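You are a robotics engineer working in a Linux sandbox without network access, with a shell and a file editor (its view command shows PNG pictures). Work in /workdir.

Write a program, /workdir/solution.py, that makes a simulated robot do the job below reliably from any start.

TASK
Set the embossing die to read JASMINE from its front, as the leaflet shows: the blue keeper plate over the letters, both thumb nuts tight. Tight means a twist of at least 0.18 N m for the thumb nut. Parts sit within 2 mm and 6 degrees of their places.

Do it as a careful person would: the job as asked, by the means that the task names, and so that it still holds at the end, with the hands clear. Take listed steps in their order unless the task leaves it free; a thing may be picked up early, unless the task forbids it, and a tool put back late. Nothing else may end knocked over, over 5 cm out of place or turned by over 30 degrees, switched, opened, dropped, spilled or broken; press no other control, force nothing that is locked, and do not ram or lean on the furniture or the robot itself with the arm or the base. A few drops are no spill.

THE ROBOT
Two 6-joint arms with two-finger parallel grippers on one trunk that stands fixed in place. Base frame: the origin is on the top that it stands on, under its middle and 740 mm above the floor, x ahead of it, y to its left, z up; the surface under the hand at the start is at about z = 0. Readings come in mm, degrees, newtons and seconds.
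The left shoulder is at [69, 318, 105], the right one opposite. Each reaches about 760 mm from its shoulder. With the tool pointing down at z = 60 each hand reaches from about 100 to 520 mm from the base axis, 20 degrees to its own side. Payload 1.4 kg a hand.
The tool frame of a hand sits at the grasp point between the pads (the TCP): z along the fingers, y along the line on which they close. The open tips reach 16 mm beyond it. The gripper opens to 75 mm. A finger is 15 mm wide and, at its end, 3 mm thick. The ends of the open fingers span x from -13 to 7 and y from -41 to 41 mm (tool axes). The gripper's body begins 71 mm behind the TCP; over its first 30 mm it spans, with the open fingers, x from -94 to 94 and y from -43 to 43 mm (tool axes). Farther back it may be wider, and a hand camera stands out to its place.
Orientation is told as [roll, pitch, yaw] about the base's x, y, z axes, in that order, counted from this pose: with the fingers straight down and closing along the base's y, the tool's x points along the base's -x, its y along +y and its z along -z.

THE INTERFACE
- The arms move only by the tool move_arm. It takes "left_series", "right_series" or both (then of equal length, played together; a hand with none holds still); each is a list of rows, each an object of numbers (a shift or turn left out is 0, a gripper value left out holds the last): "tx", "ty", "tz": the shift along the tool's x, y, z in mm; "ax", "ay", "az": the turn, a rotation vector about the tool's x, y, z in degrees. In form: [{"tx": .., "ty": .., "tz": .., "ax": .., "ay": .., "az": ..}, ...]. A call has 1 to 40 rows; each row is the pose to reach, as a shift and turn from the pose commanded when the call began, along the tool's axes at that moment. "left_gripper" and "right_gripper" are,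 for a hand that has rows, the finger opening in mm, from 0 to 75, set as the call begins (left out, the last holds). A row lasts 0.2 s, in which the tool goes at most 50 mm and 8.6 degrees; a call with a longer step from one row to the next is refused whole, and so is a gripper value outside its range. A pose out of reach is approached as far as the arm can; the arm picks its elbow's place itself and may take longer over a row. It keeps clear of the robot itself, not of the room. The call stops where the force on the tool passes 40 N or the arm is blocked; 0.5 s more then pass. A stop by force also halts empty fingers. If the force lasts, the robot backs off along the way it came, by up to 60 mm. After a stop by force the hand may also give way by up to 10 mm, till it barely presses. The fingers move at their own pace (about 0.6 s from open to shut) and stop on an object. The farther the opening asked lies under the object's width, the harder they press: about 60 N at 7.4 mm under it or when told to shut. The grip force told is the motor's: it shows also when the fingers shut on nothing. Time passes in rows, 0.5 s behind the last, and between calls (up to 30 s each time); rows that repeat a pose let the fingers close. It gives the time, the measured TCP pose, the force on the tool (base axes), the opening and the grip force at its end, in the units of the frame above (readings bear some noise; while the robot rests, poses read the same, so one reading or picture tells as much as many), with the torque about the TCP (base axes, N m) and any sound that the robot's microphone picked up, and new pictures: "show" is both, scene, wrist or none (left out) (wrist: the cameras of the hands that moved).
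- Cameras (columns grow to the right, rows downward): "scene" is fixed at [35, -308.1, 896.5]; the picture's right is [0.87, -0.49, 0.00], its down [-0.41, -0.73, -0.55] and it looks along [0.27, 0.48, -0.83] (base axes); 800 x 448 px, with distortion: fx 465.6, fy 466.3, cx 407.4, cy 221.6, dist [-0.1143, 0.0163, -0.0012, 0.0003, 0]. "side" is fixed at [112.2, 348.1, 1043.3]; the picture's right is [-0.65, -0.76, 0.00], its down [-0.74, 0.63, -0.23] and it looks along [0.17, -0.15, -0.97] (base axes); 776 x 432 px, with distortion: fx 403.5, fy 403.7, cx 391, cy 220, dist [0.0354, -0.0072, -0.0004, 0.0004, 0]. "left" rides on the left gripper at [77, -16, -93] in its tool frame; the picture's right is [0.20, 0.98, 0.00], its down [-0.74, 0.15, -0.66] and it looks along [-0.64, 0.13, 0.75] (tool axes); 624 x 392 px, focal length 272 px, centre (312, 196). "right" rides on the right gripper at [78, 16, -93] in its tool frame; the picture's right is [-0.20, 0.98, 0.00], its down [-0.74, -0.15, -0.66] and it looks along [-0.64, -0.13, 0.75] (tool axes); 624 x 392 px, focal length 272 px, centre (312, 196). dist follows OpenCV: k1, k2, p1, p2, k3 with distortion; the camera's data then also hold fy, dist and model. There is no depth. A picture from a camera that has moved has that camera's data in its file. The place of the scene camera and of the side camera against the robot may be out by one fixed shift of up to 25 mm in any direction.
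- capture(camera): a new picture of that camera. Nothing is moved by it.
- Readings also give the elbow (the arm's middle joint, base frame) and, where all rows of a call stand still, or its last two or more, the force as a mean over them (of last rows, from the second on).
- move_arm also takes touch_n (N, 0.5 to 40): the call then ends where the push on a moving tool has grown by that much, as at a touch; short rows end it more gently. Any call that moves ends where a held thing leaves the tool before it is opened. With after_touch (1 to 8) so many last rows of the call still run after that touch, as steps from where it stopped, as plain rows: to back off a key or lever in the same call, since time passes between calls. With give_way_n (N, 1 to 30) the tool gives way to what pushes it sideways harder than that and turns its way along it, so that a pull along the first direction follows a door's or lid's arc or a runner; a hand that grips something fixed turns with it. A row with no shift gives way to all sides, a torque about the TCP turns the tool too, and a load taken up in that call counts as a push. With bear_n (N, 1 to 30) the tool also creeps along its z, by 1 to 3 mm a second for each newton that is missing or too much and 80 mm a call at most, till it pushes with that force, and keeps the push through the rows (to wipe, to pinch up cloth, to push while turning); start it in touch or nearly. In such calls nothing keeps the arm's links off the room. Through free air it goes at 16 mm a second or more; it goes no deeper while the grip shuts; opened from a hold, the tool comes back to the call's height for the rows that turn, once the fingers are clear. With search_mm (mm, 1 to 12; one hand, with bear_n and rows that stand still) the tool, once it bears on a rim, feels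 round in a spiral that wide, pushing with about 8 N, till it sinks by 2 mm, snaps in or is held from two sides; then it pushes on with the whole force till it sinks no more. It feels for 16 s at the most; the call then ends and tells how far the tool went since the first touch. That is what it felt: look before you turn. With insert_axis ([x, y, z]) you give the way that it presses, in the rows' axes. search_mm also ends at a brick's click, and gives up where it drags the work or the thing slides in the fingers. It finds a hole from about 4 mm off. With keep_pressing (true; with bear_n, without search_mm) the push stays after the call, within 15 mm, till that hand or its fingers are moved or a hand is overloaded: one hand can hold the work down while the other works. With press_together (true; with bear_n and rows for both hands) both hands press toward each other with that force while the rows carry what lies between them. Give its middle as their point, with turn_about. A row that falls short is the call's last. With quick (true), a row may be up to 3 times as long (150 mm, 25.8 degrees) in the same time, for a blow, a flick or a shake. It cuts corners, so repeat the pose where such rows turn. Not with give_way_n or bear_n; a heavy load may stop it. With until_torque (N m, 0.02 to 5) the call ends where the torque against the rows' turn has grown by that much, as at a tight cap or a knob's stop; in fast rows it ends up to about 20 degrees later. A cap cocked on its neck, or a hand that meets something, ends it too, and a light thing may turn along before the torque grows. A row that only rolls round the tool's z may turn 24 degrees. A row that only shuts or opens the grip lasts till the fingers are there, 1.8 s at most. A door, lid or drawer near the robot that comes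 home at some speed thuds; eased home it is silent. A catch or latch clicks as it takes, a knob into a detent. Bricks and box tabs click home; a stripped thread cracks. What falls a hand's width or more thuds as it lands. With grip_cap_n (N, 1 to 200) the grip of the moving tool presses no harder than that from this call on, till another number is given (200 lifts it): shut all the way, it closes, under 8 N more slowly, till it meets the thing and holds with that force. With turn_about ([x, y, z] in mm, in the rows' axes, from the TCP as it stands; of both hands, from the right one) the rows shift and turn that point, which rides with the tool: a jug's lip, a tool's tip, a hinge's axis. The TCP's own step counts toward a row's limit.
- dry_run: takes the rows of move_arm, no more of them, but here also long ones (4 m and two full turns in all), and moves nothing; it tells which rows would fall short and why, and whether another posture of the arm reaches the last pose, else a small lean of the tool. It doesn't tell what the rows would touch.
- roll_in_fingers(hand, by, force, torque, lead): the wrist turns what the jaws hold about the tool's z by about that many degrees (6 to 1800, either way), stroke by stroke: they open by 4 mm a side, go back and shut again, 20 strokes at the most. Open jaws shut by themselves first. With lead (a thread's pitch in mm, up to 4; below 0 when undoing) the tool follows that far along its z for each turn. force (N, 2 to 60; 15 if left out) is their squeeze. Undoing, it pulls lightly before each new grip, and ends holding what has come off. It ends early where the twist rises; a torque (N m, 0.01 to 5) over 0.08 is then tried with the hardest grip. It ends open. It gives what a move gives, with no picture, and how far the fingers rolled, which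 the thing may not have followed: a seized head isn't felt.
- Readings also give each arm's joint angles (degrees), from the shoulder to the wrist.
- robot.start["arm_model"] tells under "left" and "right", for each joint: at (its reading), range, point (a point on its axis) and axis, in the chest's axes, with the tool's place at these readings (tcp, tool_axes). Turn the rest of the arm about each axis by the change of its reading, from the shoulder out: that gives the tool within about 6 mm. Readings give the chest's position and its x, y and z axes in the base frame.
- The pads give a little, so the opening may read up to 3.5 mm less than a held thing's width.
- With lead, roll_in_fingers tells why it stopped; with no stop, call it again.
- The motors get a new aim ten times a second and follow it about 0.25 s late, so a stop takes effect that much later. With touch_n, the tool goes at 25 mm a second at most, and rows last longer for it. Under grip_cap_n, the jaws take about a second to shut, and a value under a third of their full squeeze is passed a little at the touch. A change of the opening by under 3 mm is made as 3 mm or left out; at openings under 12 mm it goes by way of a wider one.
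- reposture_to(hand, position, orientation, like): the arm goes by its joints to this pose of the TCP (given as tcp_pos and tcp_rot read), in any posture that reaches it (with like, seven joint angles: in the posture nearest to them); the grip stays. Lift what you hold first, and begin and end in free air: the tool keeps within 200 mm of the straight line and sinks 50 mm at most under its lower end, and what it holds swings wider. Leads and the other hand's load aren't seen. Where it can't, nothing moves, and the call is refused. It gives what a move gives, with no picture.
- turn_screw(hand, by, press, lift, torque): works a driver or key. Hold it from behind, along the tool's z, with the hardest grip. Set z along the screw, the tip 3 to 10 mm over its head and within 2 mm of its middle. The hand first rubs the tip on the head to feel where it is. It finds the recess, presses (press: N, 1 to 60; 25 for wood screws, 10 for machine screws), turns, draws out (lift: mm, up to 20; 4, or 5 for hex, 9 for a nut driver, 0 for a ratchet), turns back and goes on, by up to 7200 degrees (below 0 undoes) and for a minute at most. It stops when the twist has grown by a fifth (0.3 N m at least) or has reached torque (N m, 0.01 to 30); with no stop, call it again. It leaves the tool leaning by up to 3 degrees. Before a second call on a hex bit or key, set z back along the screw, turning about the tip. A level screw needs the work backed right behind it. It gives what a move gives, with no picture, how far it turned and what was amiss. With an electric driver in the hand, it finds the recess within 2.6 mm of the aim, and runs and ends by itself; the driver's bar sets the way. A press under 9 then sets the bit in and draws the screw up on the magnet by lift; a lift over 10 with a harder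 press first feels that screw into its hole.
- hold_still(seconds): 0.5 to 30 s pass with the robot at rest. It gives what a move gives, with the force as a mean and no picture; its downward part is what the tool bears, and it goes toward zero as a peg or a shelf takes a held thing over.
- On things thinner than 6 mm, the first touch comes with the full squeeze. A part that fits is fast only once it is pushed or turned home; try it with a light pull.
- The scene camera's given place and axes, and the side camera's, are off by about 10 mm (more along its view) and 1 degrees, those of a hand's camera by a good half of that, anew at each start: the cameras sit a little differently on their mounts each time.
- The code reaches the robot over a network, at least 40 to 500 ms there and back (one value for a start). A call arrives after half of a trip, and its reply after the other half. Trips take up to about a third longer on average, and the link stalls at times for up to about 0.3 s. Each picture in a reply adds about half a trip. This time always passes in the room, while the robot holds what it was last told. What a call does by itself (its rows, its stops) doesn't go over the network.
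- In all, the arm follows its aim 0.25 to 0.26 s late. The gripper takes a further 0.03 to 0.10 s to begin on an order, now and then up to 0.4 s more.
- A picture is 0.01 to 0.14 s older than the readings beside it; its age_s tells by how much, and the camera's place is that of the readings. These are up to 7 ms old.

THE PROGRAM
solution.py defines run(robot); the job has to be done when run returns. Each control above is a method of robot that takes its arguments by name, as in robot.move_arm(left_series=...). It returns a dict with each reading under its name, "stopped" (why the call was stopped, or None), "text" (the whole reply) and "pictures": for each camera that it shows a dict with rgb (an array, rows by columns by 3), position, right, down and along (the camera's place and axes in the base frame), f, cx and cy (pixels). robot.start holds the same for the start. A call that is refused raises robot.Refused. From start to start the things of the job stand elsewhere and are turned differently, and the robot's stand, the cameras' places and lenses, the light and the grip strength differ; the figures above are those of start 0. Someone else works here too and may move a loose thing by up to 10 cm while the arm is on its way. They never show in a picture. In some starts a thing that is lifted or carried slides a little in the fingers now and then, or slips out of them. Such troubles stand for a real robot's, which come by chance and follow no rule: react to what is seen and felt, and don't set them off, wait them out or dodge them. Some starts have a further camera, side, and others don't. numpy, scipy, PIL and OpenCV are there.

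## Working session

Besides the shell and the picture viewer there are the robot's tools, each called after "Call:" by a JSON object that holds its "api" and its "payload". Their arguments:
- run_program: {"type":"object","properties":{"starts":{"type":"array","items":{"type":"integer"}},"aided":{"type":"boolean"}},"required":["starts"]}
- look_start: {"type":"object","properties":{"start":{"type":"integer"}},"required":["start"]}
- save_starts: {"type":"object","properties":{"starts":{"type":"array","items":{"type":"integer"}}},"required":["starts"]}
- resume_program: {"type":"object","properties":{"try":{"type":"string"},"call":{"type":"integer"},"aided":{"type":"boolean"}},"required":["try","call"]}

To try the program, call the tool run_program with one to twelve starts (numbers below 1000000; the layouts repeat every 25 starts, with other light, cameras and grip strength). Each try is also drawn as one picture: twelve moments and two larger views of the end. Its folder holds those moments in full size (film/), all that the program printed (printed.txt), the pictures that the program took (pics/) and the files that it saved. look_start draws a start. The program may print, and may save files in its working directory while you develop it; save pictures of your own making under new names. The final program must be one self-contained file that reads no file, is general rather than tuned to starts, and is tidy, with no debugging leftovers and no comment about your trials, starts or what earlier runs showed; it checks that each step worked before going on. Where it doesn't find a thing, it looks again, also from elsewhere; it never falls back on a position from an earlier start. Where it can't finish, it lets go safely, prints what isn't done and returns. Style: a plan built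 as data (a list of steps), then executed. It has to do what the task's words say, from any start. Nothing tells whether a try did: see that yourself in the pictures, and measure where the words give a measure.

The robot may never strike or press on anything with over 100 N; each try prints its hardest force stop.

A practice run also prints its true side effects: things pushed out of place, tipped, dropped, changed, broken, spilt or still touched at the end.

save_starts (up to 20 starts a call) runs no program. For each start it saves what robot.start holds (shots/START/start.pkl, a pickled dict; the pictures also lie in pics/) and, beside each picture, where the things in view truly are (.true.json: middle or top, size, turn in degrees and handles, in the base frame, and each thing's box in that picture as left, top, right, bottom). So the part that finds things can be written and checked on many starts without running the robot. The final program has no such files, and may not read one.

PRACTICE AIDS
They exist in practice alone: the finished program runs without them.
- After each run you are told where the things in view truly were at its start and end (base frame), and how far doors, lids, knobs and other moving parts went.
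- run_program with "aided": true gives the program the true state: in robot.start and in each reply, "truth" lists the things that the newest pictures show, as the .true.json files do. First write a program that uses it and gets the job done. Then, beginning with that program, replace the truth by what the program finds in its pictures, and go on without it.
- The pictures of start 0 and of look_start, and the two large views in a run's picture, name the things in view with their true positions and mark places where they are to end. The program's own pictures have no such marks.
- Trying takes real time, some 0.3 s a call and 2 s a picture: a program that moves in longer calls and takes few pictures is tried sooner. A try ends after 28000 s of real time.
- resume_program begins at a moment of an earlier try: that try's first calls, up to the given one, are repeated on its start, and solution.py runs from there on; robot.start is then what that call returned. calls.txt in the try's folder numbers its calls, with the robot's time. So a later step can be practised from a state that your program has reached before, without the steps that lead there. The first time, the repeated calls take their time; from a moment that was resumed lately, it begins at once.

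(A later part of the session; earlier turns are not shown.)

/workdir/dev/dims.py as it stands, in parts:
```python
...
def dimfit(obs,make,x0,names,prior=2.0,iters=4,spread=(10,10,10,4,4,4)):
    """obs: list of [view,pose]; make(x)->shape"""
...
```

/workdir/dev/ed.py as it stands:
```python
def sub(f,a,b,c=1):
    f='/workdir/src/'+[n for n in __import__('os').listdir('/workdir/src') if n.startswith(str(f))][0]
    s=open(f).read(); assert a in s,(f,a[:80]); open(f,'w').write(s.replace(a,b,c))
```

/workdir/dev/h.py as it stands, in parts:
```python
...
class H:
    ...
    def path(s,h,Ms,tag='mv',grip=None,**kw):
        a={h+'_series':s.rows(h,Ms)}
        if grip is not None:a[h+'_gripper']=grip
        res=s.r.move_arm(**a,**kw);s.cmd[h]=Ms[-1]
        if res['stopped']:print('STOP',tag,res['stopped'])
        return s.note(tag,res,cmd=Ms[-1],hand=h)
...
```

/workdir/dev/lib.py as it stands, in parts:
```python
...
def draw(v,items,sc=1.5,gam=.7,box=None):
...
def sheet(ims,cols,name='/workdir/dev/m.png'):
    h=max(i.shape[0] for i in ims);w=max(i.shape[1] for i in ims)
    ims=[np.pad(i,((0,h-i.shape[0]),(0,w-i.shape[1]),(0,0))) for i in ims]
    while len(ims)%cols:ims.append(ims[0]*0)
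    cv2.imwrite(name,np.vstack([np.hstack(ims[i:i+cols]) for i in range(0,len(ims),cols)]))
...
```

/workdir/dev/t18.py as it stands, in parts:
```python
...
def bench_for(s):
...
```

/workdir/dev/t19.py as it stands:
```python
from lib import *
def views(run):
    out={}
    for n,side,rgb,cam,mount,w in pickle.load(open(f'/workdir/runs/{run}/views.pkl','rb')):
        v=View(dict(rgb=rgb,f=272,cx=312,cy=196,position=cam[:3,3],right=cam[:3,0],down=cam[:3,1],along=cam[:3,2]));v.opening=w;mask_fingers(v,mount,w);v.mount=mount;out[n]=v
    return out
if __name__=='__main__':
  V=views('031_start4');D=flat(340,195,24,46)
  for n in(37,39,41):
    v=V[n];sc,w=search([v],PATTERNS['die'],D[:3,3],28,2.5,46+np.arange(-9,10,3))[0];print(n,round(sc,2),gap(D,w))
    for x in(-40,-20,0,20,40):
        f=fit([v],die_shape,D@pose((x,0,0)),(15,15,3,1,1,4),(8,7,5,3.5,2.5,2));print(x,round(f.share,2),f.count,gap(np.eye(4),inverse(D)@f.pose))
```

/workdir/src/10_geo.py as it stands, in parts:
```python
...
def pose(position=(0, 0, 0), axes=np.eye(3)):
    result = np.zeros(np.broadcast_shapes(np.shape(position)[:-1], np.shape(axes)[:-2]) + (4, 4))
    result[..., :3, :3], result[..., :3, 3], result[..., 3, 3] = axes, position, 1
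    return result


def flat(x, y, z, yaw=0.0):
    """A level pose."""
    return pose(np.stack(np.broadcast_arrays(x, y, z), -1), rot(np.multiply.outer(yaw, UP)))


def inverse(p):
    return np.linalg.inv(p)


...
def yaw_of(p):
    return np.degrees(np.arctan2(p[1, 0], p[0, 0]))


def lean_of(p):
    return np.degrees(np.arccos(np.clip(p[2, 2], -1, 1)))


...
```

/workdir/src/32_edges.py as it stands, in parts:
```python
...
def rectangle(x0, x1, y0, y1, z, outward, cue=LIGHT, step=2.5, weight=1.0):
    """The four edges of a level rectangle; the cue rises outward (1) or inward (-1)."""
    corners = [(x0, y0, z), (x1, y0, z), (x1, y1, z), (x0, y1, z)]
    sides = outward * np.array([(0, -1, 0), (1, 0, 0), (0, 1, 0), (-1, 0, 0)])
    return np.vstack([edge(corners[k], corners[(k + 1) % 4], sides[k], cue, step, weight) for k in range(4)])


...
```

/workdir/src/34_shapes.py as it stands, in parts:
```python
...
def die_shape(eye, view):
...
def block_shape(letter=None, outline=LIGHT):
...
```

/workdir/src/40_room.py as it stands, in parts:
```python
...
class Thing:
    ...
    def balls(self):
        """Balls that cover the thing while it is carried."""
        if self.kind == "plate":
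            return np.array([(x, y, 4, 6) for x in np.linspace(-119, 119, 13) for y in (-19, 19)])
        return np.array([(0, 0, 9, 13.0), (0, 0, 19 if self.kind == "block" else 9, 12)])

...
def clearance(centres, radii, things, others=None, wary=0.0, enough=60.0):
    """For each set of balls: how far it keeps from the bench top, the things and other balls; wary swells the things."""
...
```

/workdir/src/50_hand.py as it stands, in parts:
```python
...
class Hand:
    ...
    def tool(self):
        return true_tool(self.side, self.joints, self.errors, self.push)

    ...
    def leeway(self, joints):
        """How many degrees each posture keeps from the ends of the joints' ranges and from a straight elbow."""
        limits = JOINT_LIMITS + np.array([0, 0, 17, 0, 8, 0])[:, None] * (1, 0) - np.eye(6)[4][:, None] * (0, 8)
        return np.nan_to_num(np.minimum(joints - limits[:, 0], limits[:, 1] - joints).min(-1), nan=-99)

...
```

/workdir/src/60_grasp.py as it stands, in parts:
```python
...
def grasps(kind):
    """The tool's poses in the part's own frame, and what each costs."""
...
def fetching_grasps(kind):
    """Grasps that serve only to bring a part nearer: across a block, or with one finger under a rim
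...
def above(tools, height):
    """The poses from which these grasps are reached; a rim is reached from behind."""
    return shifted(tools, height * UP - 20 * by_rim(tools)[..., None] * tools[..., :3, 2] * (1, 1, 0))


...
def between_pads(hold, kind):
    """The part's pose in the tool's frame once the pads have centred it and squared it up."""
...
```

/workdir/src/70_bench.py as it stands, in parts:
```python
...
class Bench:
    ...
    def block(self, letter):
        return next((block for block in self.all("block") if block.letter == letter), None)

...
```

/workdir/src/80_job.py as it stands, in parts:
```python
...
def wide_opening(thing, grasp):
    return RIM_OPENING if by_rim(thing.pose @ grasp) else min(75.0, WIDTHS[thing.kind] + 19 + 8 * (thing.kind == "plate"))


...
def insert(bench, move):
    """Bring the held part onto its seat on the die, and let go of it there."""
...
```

View /workdir/dev/m.png

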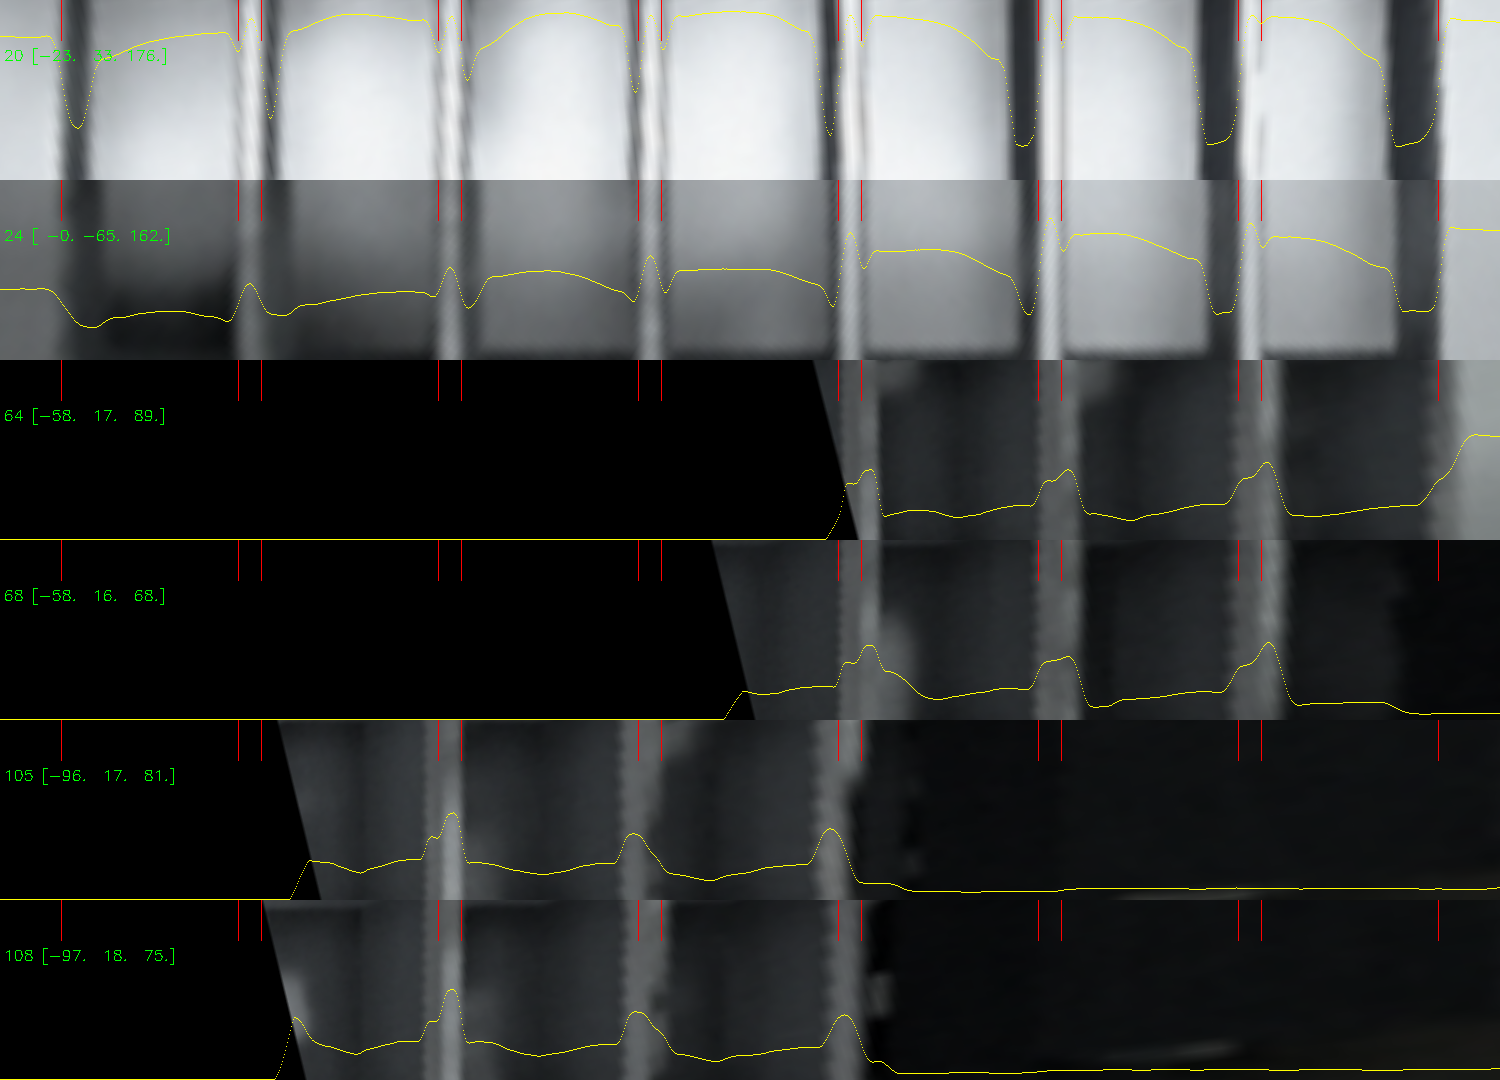

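```bash
cd /workdir; cat dev/dims.py; ls runs/*/views.pkl; python3 - <<'E'
import sys;sys.path.insert(0,'dev')
from ed import sub
sub(34,'''POCKETS, POCKET_HALF, POCKET_DEPTH = [20.0 * k for k in range(-3, 4)], (8.88, 12.88), 10.0
''','''POCKETS, POCKET_DEPTH = [20.0 * k for k in range(-3, 4)], 10.0
MOUTH, THROAT = (9.05, 13.05, 0.0), (8.4, 12.4, -1.6)  # half sizes and heights of a pocket's chamfer
''')
sub(34,'''    (length, width), (a, b) = DIE_HALF, POCKET_HALF
    walls = [-length] + [x + s * a for x in POCKETS for s in (-1, 1)] + [length]
    return ([(-length, length, -width, width, -DIE_TOP, -POCKET_DEPTH)]
            + [(-length, length, y0, y1, -POCKET_DEPTH - 1, 0) for y0, y1 in ((-width, -b), (b, width))]
            + [(x0, x1, -b - 1, b + 1, -POCKET_DEPTH - 1, 0) for x0, x1 in zip(walls[::2], walls[1::2])])
''','''    (length, width), (a, b, _) = DIE_HALF, MOUTH
    walls = [-length] + [x + s * a for x in POCKETS for s in (-1, 1)] + [length]
    return ([(-length, length, -width, width, -DIE_TOP, -POCKET_DEPTH)]
            + [(-length, length, y0, y1, -POCKET_DEPTH - 1, 0) for y0, y1 in ((-width, -b), (b, width))]
            + [(x0, x1, -b - 1, b + 1, -POCKET_DEPTH - 1, 0) for x0, x1 in zip(walls[::2], walls[1::2])])


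def pocket_edges(eye):
    """The rim of each pocket and, on the walls that face the eye, the foot of the chamfer and of the wall."""
    (a, b, _), (c, d, z) = MOUTH, THROAT
    rims = np.vstack([rectangle(x - a, x + a, -b, b, 0, 1) for x in POCKETS])
    walls = np.vstack([rectangle(x - c, x + c, -d, d, level, way, weight=weight)
                       for x in POCKETS for level, way, weight in ((z, 1, 1), (-POCKET_DEPTH, -1, 0.5))])
    slant = ((walls[:, :3] - eye) * walls[:, 6:9]).sum(1) * np.where(walls[:, 2] == z, 1, -1)
    return np.vstack([rims, walls[slant > np.where(walls[:, 2] == z, 0.5, 0.05) * eye[2]]])
''')
sub(34,'''    (length, width), (a, b) = DIE_HALF, POCKET_HALF
    parts = []
''','''    (length, width), parts = DIE_HALF, [pocket_edges(eye)]
''')
sub(34,'''    for x in POCKETS:
        parts += [rectangle(x - a, x + a, -b, b, 0, 1), rectangle(x - a, x + a, -b, b, -POCKET_DEPTH, -1, weight=0.5)]
''','')
E
grep -n POCKET_HALF src/*.py
```

```text
from lib import *
def dimfit(obs,make,x0,names,prior=2.0,iters=4,spread=(10,10,10,4,4,4)):
    """obs: list of [view,pose]; make(x)->shape"""
    x=np.array(x0,float)
    for it in range(iters):
        H=np.eye(len(x))/prior**2;g=(np.array(x0)-x)/prior**2;sh=[]
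        for o in obs:
            v=o[0];f=fit([v],make(x),o[1],o[2] if len(o)>2 else spread,(4,3,2,2));o[1]=P0=f.pose;sh.append(f.share)
            eye=apply(inverse(P0),v.camera[:3,3]);S=make(x)(eye,v);G=[]
            for k in range(len(x)):
                for e in (1e-3,-1e-3,1e-5):
                    S2=make(x+e*np.eye(len(x))[k])(eye,v)
                    if S2.shape==S.shape and np.abs(S2-S).max()<.1:G.append((S2[:,:3]-S[:,:3])/e);break
                else:G.append(0*S[:,:3])
            keep=v.looks('clear',apply(P0,S[:,:3]))>.99;S=S[keep];G=[a[keep] for a in G]
            at,n,d,pl=seek_edges(v,placed(S,inverse(v.camera)@P0),2.5);w=S[:,10]*ramp(pl,.012,.06)/(1+(d/1.)**2)/.25
            P=S[:,:3];dirs=G+[np.tile(a,(len(P),1)) for a in np.eye(3)]+[np.cross(a,P)*np.pi/180 for a in np.eye(3)]
            J=np.stack([((v.project(apply(P0,P+.01*a))-at)*n).sum(1)*100 for a in dirs],1);K=len(G)
            A=J.T@(J*w[:,None]);b=J.T@(w*d);X=A[:K,K:]@np.linalg.inv(A[K:,K:]+np.diag(1/np.array(o[2] if len(o)>2 else spread,float)**2));H=H+A[:K,:K]-X@A[K:,:K];g=g+b[:K]-X@b[K:]
        x=x+np.linalg.solve(H,g)
        print(it,f'{np.mean(sh):.2f}',dict(zip(names,np.round(x,2).tolist())))
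    print('sd',np.sqrt(np.diag(np.linalg.inv(H))))
    return x
runs/031_start3/views.pkl
runs/031_start4/views.pkl
runs/032_start0/views.pkl
runs/032_start3/views.pkl
```

```bash
cd /workdir; cat > dev/t22.py <<'E'
from t19 import *
import lib
from dims import dimfit
obs=[];T=[]
V=views('032_start3')
for n,D in [(n,flat(508.5,-42,24,-.5)) for n in(14,16,18,20,22,24)]+[(n,flat(519,-59,24,-2.3)) for n in(33,35,37,39,41,64,68,71,84,88,90,101,105,108,115,117,120,123,126)]:
    v=V[n]
    if n>60:
        cv2.fillConvexPoly(v.clear,np.array([(274,112),(332,104),(340,215),(285,215)]),0)
    f=fit([v],die_shape,D,(3,3,2,.6,.6,.6),(10,7,5,3.5,2.5,2));obs.append([v,f.pose]);print(n,gap(D,f.pose),round(f.share,2),f.count)
V=views('032_start0')
for n in(14,16,18,20,22,24,39,41):
    D=flat(305,125,24,89) if n<30 else flat(309,130,24,90);v=V[n];f=fit([v],die_shape,D,(3,3,2,.6,.6,.6),(10,7,5,3.5,2.5,2));obs.append([v,f.pose]);print(n,gap(D,f.pose),round(f.share,2),f.count)
def make(x):
    def sh(eye,v):
        lib.MOUTH=(x[0],x[1],0);lib.THROAT=(x[2],x[3],x[4]);lib.POCKET_DEPTH=x[5];lib.DIE_HALF=(x[6],x[7]);return lib.die_shape(eye,v)
    return sh
dimfit(obs,make,[9.05,13.05,8.4,12.4,-1.6,10,126,32],'a b c d z depth L W'.split(),.5,3,(5,5,2,.6,.6,1))
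E
cd dev; python3 t22.py
```

```text
14 [-0.84 -1.36  0.47 -0.09 -0.3   1.67] 0.8 506
16 [ 1.91 -1.53  3.96 -0.36 -0.51  0.71] 0.71 435
18 [ 1.26  1.19  1.95  0.03 -0.18  0.51] 0.86 436
20 [-0.06 -0.73 -0.09 -0.51 -0.4  -0.15] 0.92 549
22 [-1.14 -0.5   0.2  -0.32  0.47  0.16] 0.77 462
24 [ 0.   -1.36  0.39  0.36 -0.73 -0.18] 0.92 493
33 [-0.85  4.71  1.02  0.67 -0.34  0.22] 0.8 509
35 [ 1.3   2.15  3.72 -0.02 -0.72  0.04] 0.8 478
37 [ 2.69  1.21  1.51 -0.38 -0.08  0.15] 0.79 479
39 [-0.14  0.44  0.5   0.02  0.14 -0.3 ] 0.72 441
41 [ 0.83  0.39 -0.02  0.13 -0.19  0.22] 0.88 445
64 [ 1.83 -2.28  1.62 -0.04 -0.02  0.09] 0.8 197
68 [ 0.1  -0.52  1.67  0.13 -0.01 -0.13] 0.76 170
71 [ 0.39 -0.63  0.98  0.22  0.06 -0.16] 0.74 169
84 [-0.83 -0.49  1.2   0.14  0.19 -0.14] 0.68 162
88 [ 0.05 -0.32  0.69 -0.21 -0.   -0.14] 0.7 141
90 [-0.27 -0.72  0.61 -0.06 -0.03 -0.13] 0.73 148
101 [-0.19 -0.92  0.21 -0.05  0.11 -0.14] 0.7 173
105 [-0.69 -0.66  0.51 -0.07  0.05 -0.16] 0.72 151
108 [-0.75 -0.06  0.47 -0.29 -0.   -0.15] 0.7 147
115 [-0.75 -0.68  0.13 -0.12 -0.02 -0.06] 0.73 149
117 [-0.35 -0.52  0.85 -0.09 -0.1  -0.19] 0.68 150
120 [-0.37 -0.63 -0.03 -0.09  0.06 -0.16] 0.71 149
123 [ 0.17 -1.42  0.2  -0.1  -0.03 -0.22] 0.74 158
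126 [-0.59 -0.19  0.4  -0.09  0.03 -0.18] 0.73 155
14 [-1.67 -2.8  -1.19 -0.3   0.92 -0.02] 0.77 388
16 [-0.24 -5.12  0.81 -1.15 -0.41  0.48] 0.81 472
18 [-1.11  0.64 -1.01 -0.29  0.73  0.65] 0.79 490
20 [ 2.02  0.71  0.42 -0.04 -0.23  0.34] 0.87 540
22 [ 0.56  0.27  1.44 -0.26  0.23 -0.37] 0.82 534
24 [-2.45  1.26 -0.55 -0.36  0.71 -0.05] 0.76 504
39 [-0.05  1.61  1.64 -0.09  0.12 -0.26] 0.78 499
41 [ 0.12 -0.24 -0.38 -0.    0.03  0.25] 0.68 439
0 0.77 {'a': 8.96, 'b': 12.93, 'c': 8.33, 'd': 12.46, 'z': -1.17, 'depth': 9.76, 'L': 126.07, 'W': 32.14}
1 0.77 {'a': 8.91, 'b': 12.86, 'c': 8.31, 'd': 12.47, 'z': -1.05, 'depth': 9.68, 'L': 126.1, 'W': 32.19}
2 0.76 {'a': 8.88, 'b': 12.83, 'c': 8.32, 'd': 12.52, 'z': -1.02, 'depth': 9.67, 'L': 126.11, 'W': 32.2}
sd [0.01 0.01 0.03 0.04 0.03 0.05 0.03 0.02]
```

```bash
cd /workdir; python3 - <<'E'
import sys;sys.path.insert(0,'dev')
from ed import sub
sub(34,'(9.05, 13.05, 0.0), (8.4, 12.4, -1.6)','(8.92, 12.9, 0.0), (8.32, 12.4, -1.15)')
E
cat > dev/t23.py <<'E'
from t19 import *
V=views('032_start3');D=flat(519,-59,24,-2.3);ims=[]
for L,k,n0,n1,P,ns in(('E',6,56,59,flat(242,26,4,22),(71,)),('N',5,75,79,flat(194,6,4,22),(90,)),('I',4,94,96,flat(308,114,4,22),(115,132))):
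  for n in (n0,n1):
    f=fit([V[n]],block_shape(L),P,(15,15,3,1,1,4),(6,5,3.5,2.5,2));print(L,n,gap(P,f.pose),round(f.share,2),np.sqrt(np.diag(np.linalg.inv(f.information+np.diag(1/np.array([15,15,3,1,1,4])**2)))))
  ims.append(draw(V[n1],[(block_shape(L),f.pose)],6,.45,(262,100,350,210)))
  v=V[n1];hold=between_pads(inverse(v.camera@inverse(v.mount))@f.pose,'block')
  for n in ns:
    v=V[n];tool=v.camera@inverse(v.mount);cv2.fillConvexPoly(v.clear,np.array([(274,112),(332,104),(340,215),(285,215)]),0)
    g=fit([v],die_shape,D,(3,3,2,.6,.6,.6),(10,7,5,3.5,2.5,2))
    print('   seated',n,gap(flat(POCKETS[k],0,-10),inverse(g.pose)@tool@hold))
sheet(ims,3)
E
rm -f dev/m.png; cd dev; python3 t23.py
```

```text
E 56 [-0.45  0.87  0.44 -0.13  0.33  0.4 ] 0.85 [0.39 0.15 0.34 0.27 0.5  0.45]
E 59 [-1.33 -0.56  0.36 -0.14  0.86 -0.78] 0.52 [0.47 0.17 0.23 0.38 0.79 0.57]
   seated 71 [ 1.58  0.41  0.89 -0.05 -1.62  0.28]
N 75 [ 0.93  1.23  0.69 -0.52  0.85 -0.11] 0.89 [0.35 0.13 0.37 0.26 0.47 0.41]
N 79 [-0.07  0.15  0.97 -0.66  0.77 -0.57] 0.74 [0.32 0.11 0.24 0.28 0.54 0.42]
   seated 90 [ 0.3   0.11  0.7  -0.46 -0.1   0.07]
I 94 [-1.16  1.11  0.38 -0.14  0.59 -0.78] 0.78 [0.39 0.14 0.4  0.31 0.49 0.49]
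I 96 [ 0.1   0.13  0.1  -0.13  0.17 -0.07] 0.59 [0.51 0.16 0.26 0.29 0.59 0.56]
   seated 115 [1.79 0.49 0.08 0.48 1.93 0.09]
   seated 132 [ 1.84  0.48  0.03  0.36  0.57 -0.09]
```

View /workdir/dev/m.png

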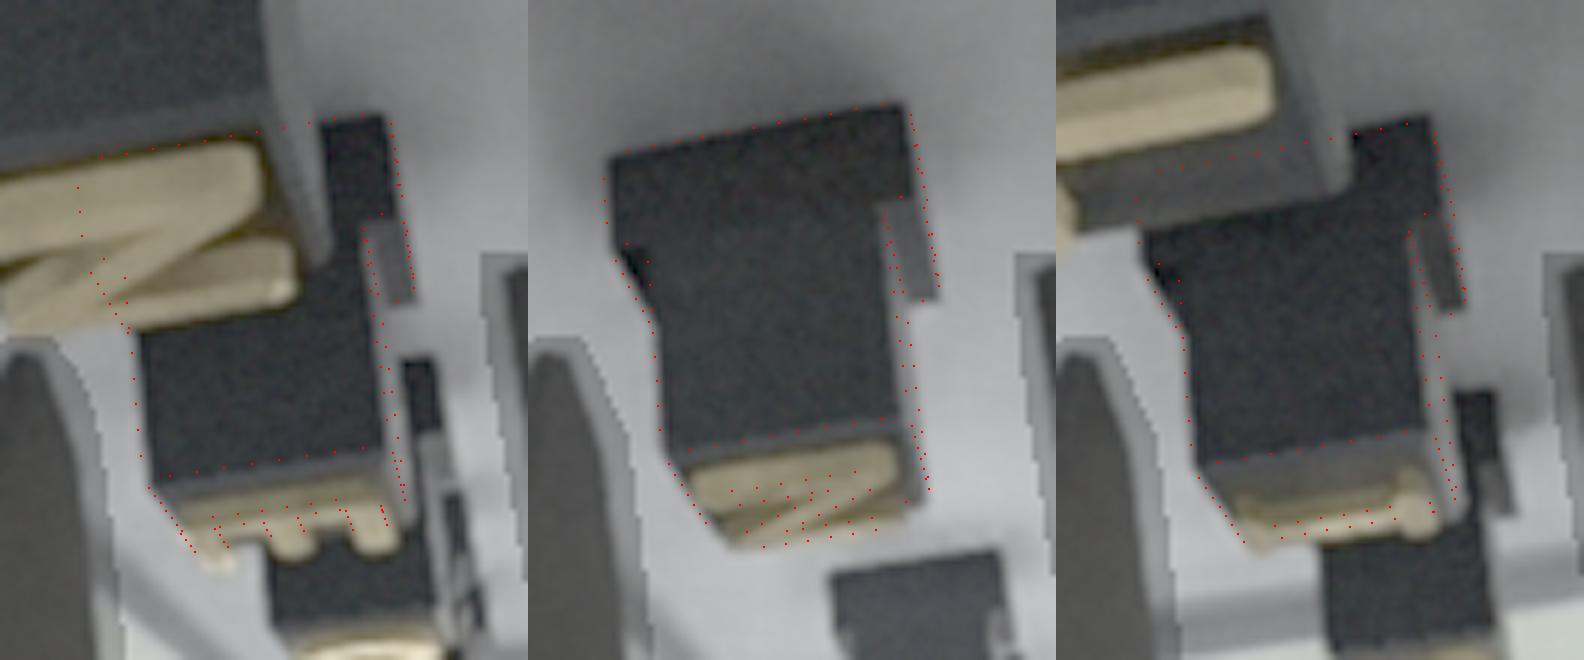

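```bash
cd /workdir
cat > dev/t24.py <<'E'
from t18 import *
def why(b,th,tools,op):
    for h in b.hands:
        T=th.pose@tools;J=h.aim(np.stack([T,above(T,35)]));lee=h.leeway(J).min(0)
        ok=np.nonzero(lee>2)[0];o=[]
        for k in ok:
            c,r=h.balls(J[0,k],op);d={str(t):clearance(c,r,[t])[0] for t in b.things if t is not th};d['top']=(c[0,:,2]-r).min()
            d={n:round(v) for n,v in d.items() if v<0 and(n=='top' or v<d['top'])}
            o.append(f"{np.degrees(np.arctan2(T[k,1,2],T[k,0,2])):.0f}/{180-lean_of(T[k]):.0f}/{lee[k]:.0f}:{d}")
        print(' ',h.side,'best lee',lee.max().round(),*o[::max(1,len(o)//9)])
if __name__=='__main__':
  for s,what in((4,'N'),(19,'N'),(3,'plate'),(20,'plate'),(17,'nut')):
    b=bench_for(s);print(s,[(str(t),*t.pose[:2,3].round().tolist(),round(yaw_of(t.pose))) for t in b.things if t.kind not in('block','pole','rest') or t.letter==what])
    for th in ([b.block(what)] if len(what)==1 else b.all(what)):
        for tools in(grasps(th.kind)[0],fetching_grasps(th.kind)[0]):why(b,th,tools,wide_opening(th,tools[0]))
E
cd dev; python3 t24.py 2>&1 | cut -c1-600
```

```text
4 [('die', 347.0, 191.0, -135), ('letter N', 676.0, 448.0, -159), ('plate', 291.0, -15.0, -149), ('nut', 111.0, 95.0, -152), ('nut', 127.0, -46.0, -120), ('leaflet', 478.0, -85.0, -130)]
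  left best lee 43.0 21/44/21:{'letter A': -2} 21/48/34:{'letter A': -8} 21/52/43:{'letter A': -10}
  right best lee -99.0
  left best lee -99.0
  right best lee -99.0
19 [('die', 312.0, 226.0, -135), ('letter N', 668.0, 456.0, -154), ('plate', 202.0, -40.0, -130), ('nut', 131.0, 168.0, -160), ('nut', 101.0, 30.0, -112), ('leaflet', 487.0, -22.0, -139)]
  left best lee 45.0 26/44/24:{'letter A': -2} 26/48/36:{'letter A': -8} 26/52/45:{'letter A': -10}
  right best lee -99.0
  left best lee -99.0
  right best lee -99.0
3 [('die', 516.0, -40.0, 0), ('plate', 748.0, 125.0, 31), ('nut', 592.0, 88.0, 104), ('nut', 774.0, -104.0, 26), ('leaflet', 555.0, 308.0, -1), ('tray', 270.0, 80.0, 25)]
  left best lee -99.0
  right best lee -99.0
  left best lee 43.0 -19/66/29:{} -19/66/31:{} -9/66/24:{} -9/66/37:{} 1/66/17:{} 1/66/43:{'die': -9} 11/66/10:{} 11/66/38:{'die': -13} 21/66/29:{'die': -13}
  right best lee 36.0 1/66/11:{'die': -9} 11/66/32:{} 11/66/18:{'die': -13} 21/66/36:{} 21/66/24:{'die': -13} 31/66/30:{} 31/66/29:{'die': -13} 41/66/25:{'die': -3} 41/66/35:{'die': -18} 51/66/19:{'die': -13} 51/66/35:{'die': -15} 61/66/12:{'die': -13} 61/66/11:{'die': -27} 71/66/3:{'die': -17}
20 [('die', 521.0, -40.0, 0), ('plate', 683.0, 72.0, -13), ('nut', 696.0, -128.0, -137), ('nut', 707.0, -43.0, 12), ('leaflet', 558.0, 236.0, -4), ('tray', 254.0, 21.0, 22)]
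  left best lee -99.0
  right best lee -99.0
  left best lee 45.0 -63/66/26:{'leaflet': -76} -53/66/8:{'leaflet': -68} -43/66/16:{'leaflet': -48} -33/66/23:{'leaflet': -44} -23/66/30:{'leaflet': -44} -13/66/36:{'leaflet': -36} -3/66/42:{'leaflet': -25} 7/66/39:{'die': -4, 'leaflet': -4} 27/66/22:{'die': -13}
  right best lee 42.0 -3/66/29:{'leaflet': -28} -3/66/2:{'leaflet': -25} 7/66/40:{'leaflet': -17} 7/66/11:{'die': -4, 'leaflet': -4} 17/66/42:{} 17/66/18:{'die': -13} 27/66/36:{} 27/66/25:{'die': -13} 37/66/30:{} 37/66/30:{'die': -13}
17 [('die', 520.0, -40.0, 0), ('plate', 688.0, 97.0, -17), ('nut', 726.0, -39.0, -113), ('nut', 730.0, -131.0, -2), ('leaflet', 561.0, 292.0, 5), ('tray', 222.0, 37.0, 21)]
  left best lee -99.0
  right best lee -99.0
  left best lee 30.0 -68/66/2:{'leaflet': -14} -58/66/11:{'die': -13} -48/66/18:{'die': -15} -43/66/21:{'die': -15} -38/66/24:{'die': -15} -33/66/27:{'die': -15} -28/66/29:{'die': -15} -23/66/28:{'die': -15} -18/66/22:{'die': -15} -13/66/11:{'die': -15} -3/66/16:{'die': -15} 7/66/9:{'die': -15}
  right best lee 38.0 -18/66/3:{'die': -15} -3/66/21:{'die': -15} 2/66/19:{'die': -15} 12/66/35:{'die': -15} 17/66/28:{'die': -12} 27/66/27:{'die': -15} 32/66/36:{} 42/66/18:{'die': -15} 47/66/17:{'nut': -9} 62/66/2:{'die': -11}
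  left best lee -99.0
  right best lee -99.0
  left best lee -99.0
  right best lee 42.0 -2/66/39:{'die': -15} 3/66/24:{} 13/66/31:{'die': -13} 18/66/32:{} 28/66/22:{} 33/66/41:{} 43/66/12:{} 48/66/17:{} -22/66/6:{'die': -2} -12/66/35:{'die': -26} -7/66/18:{'die': -12}
```

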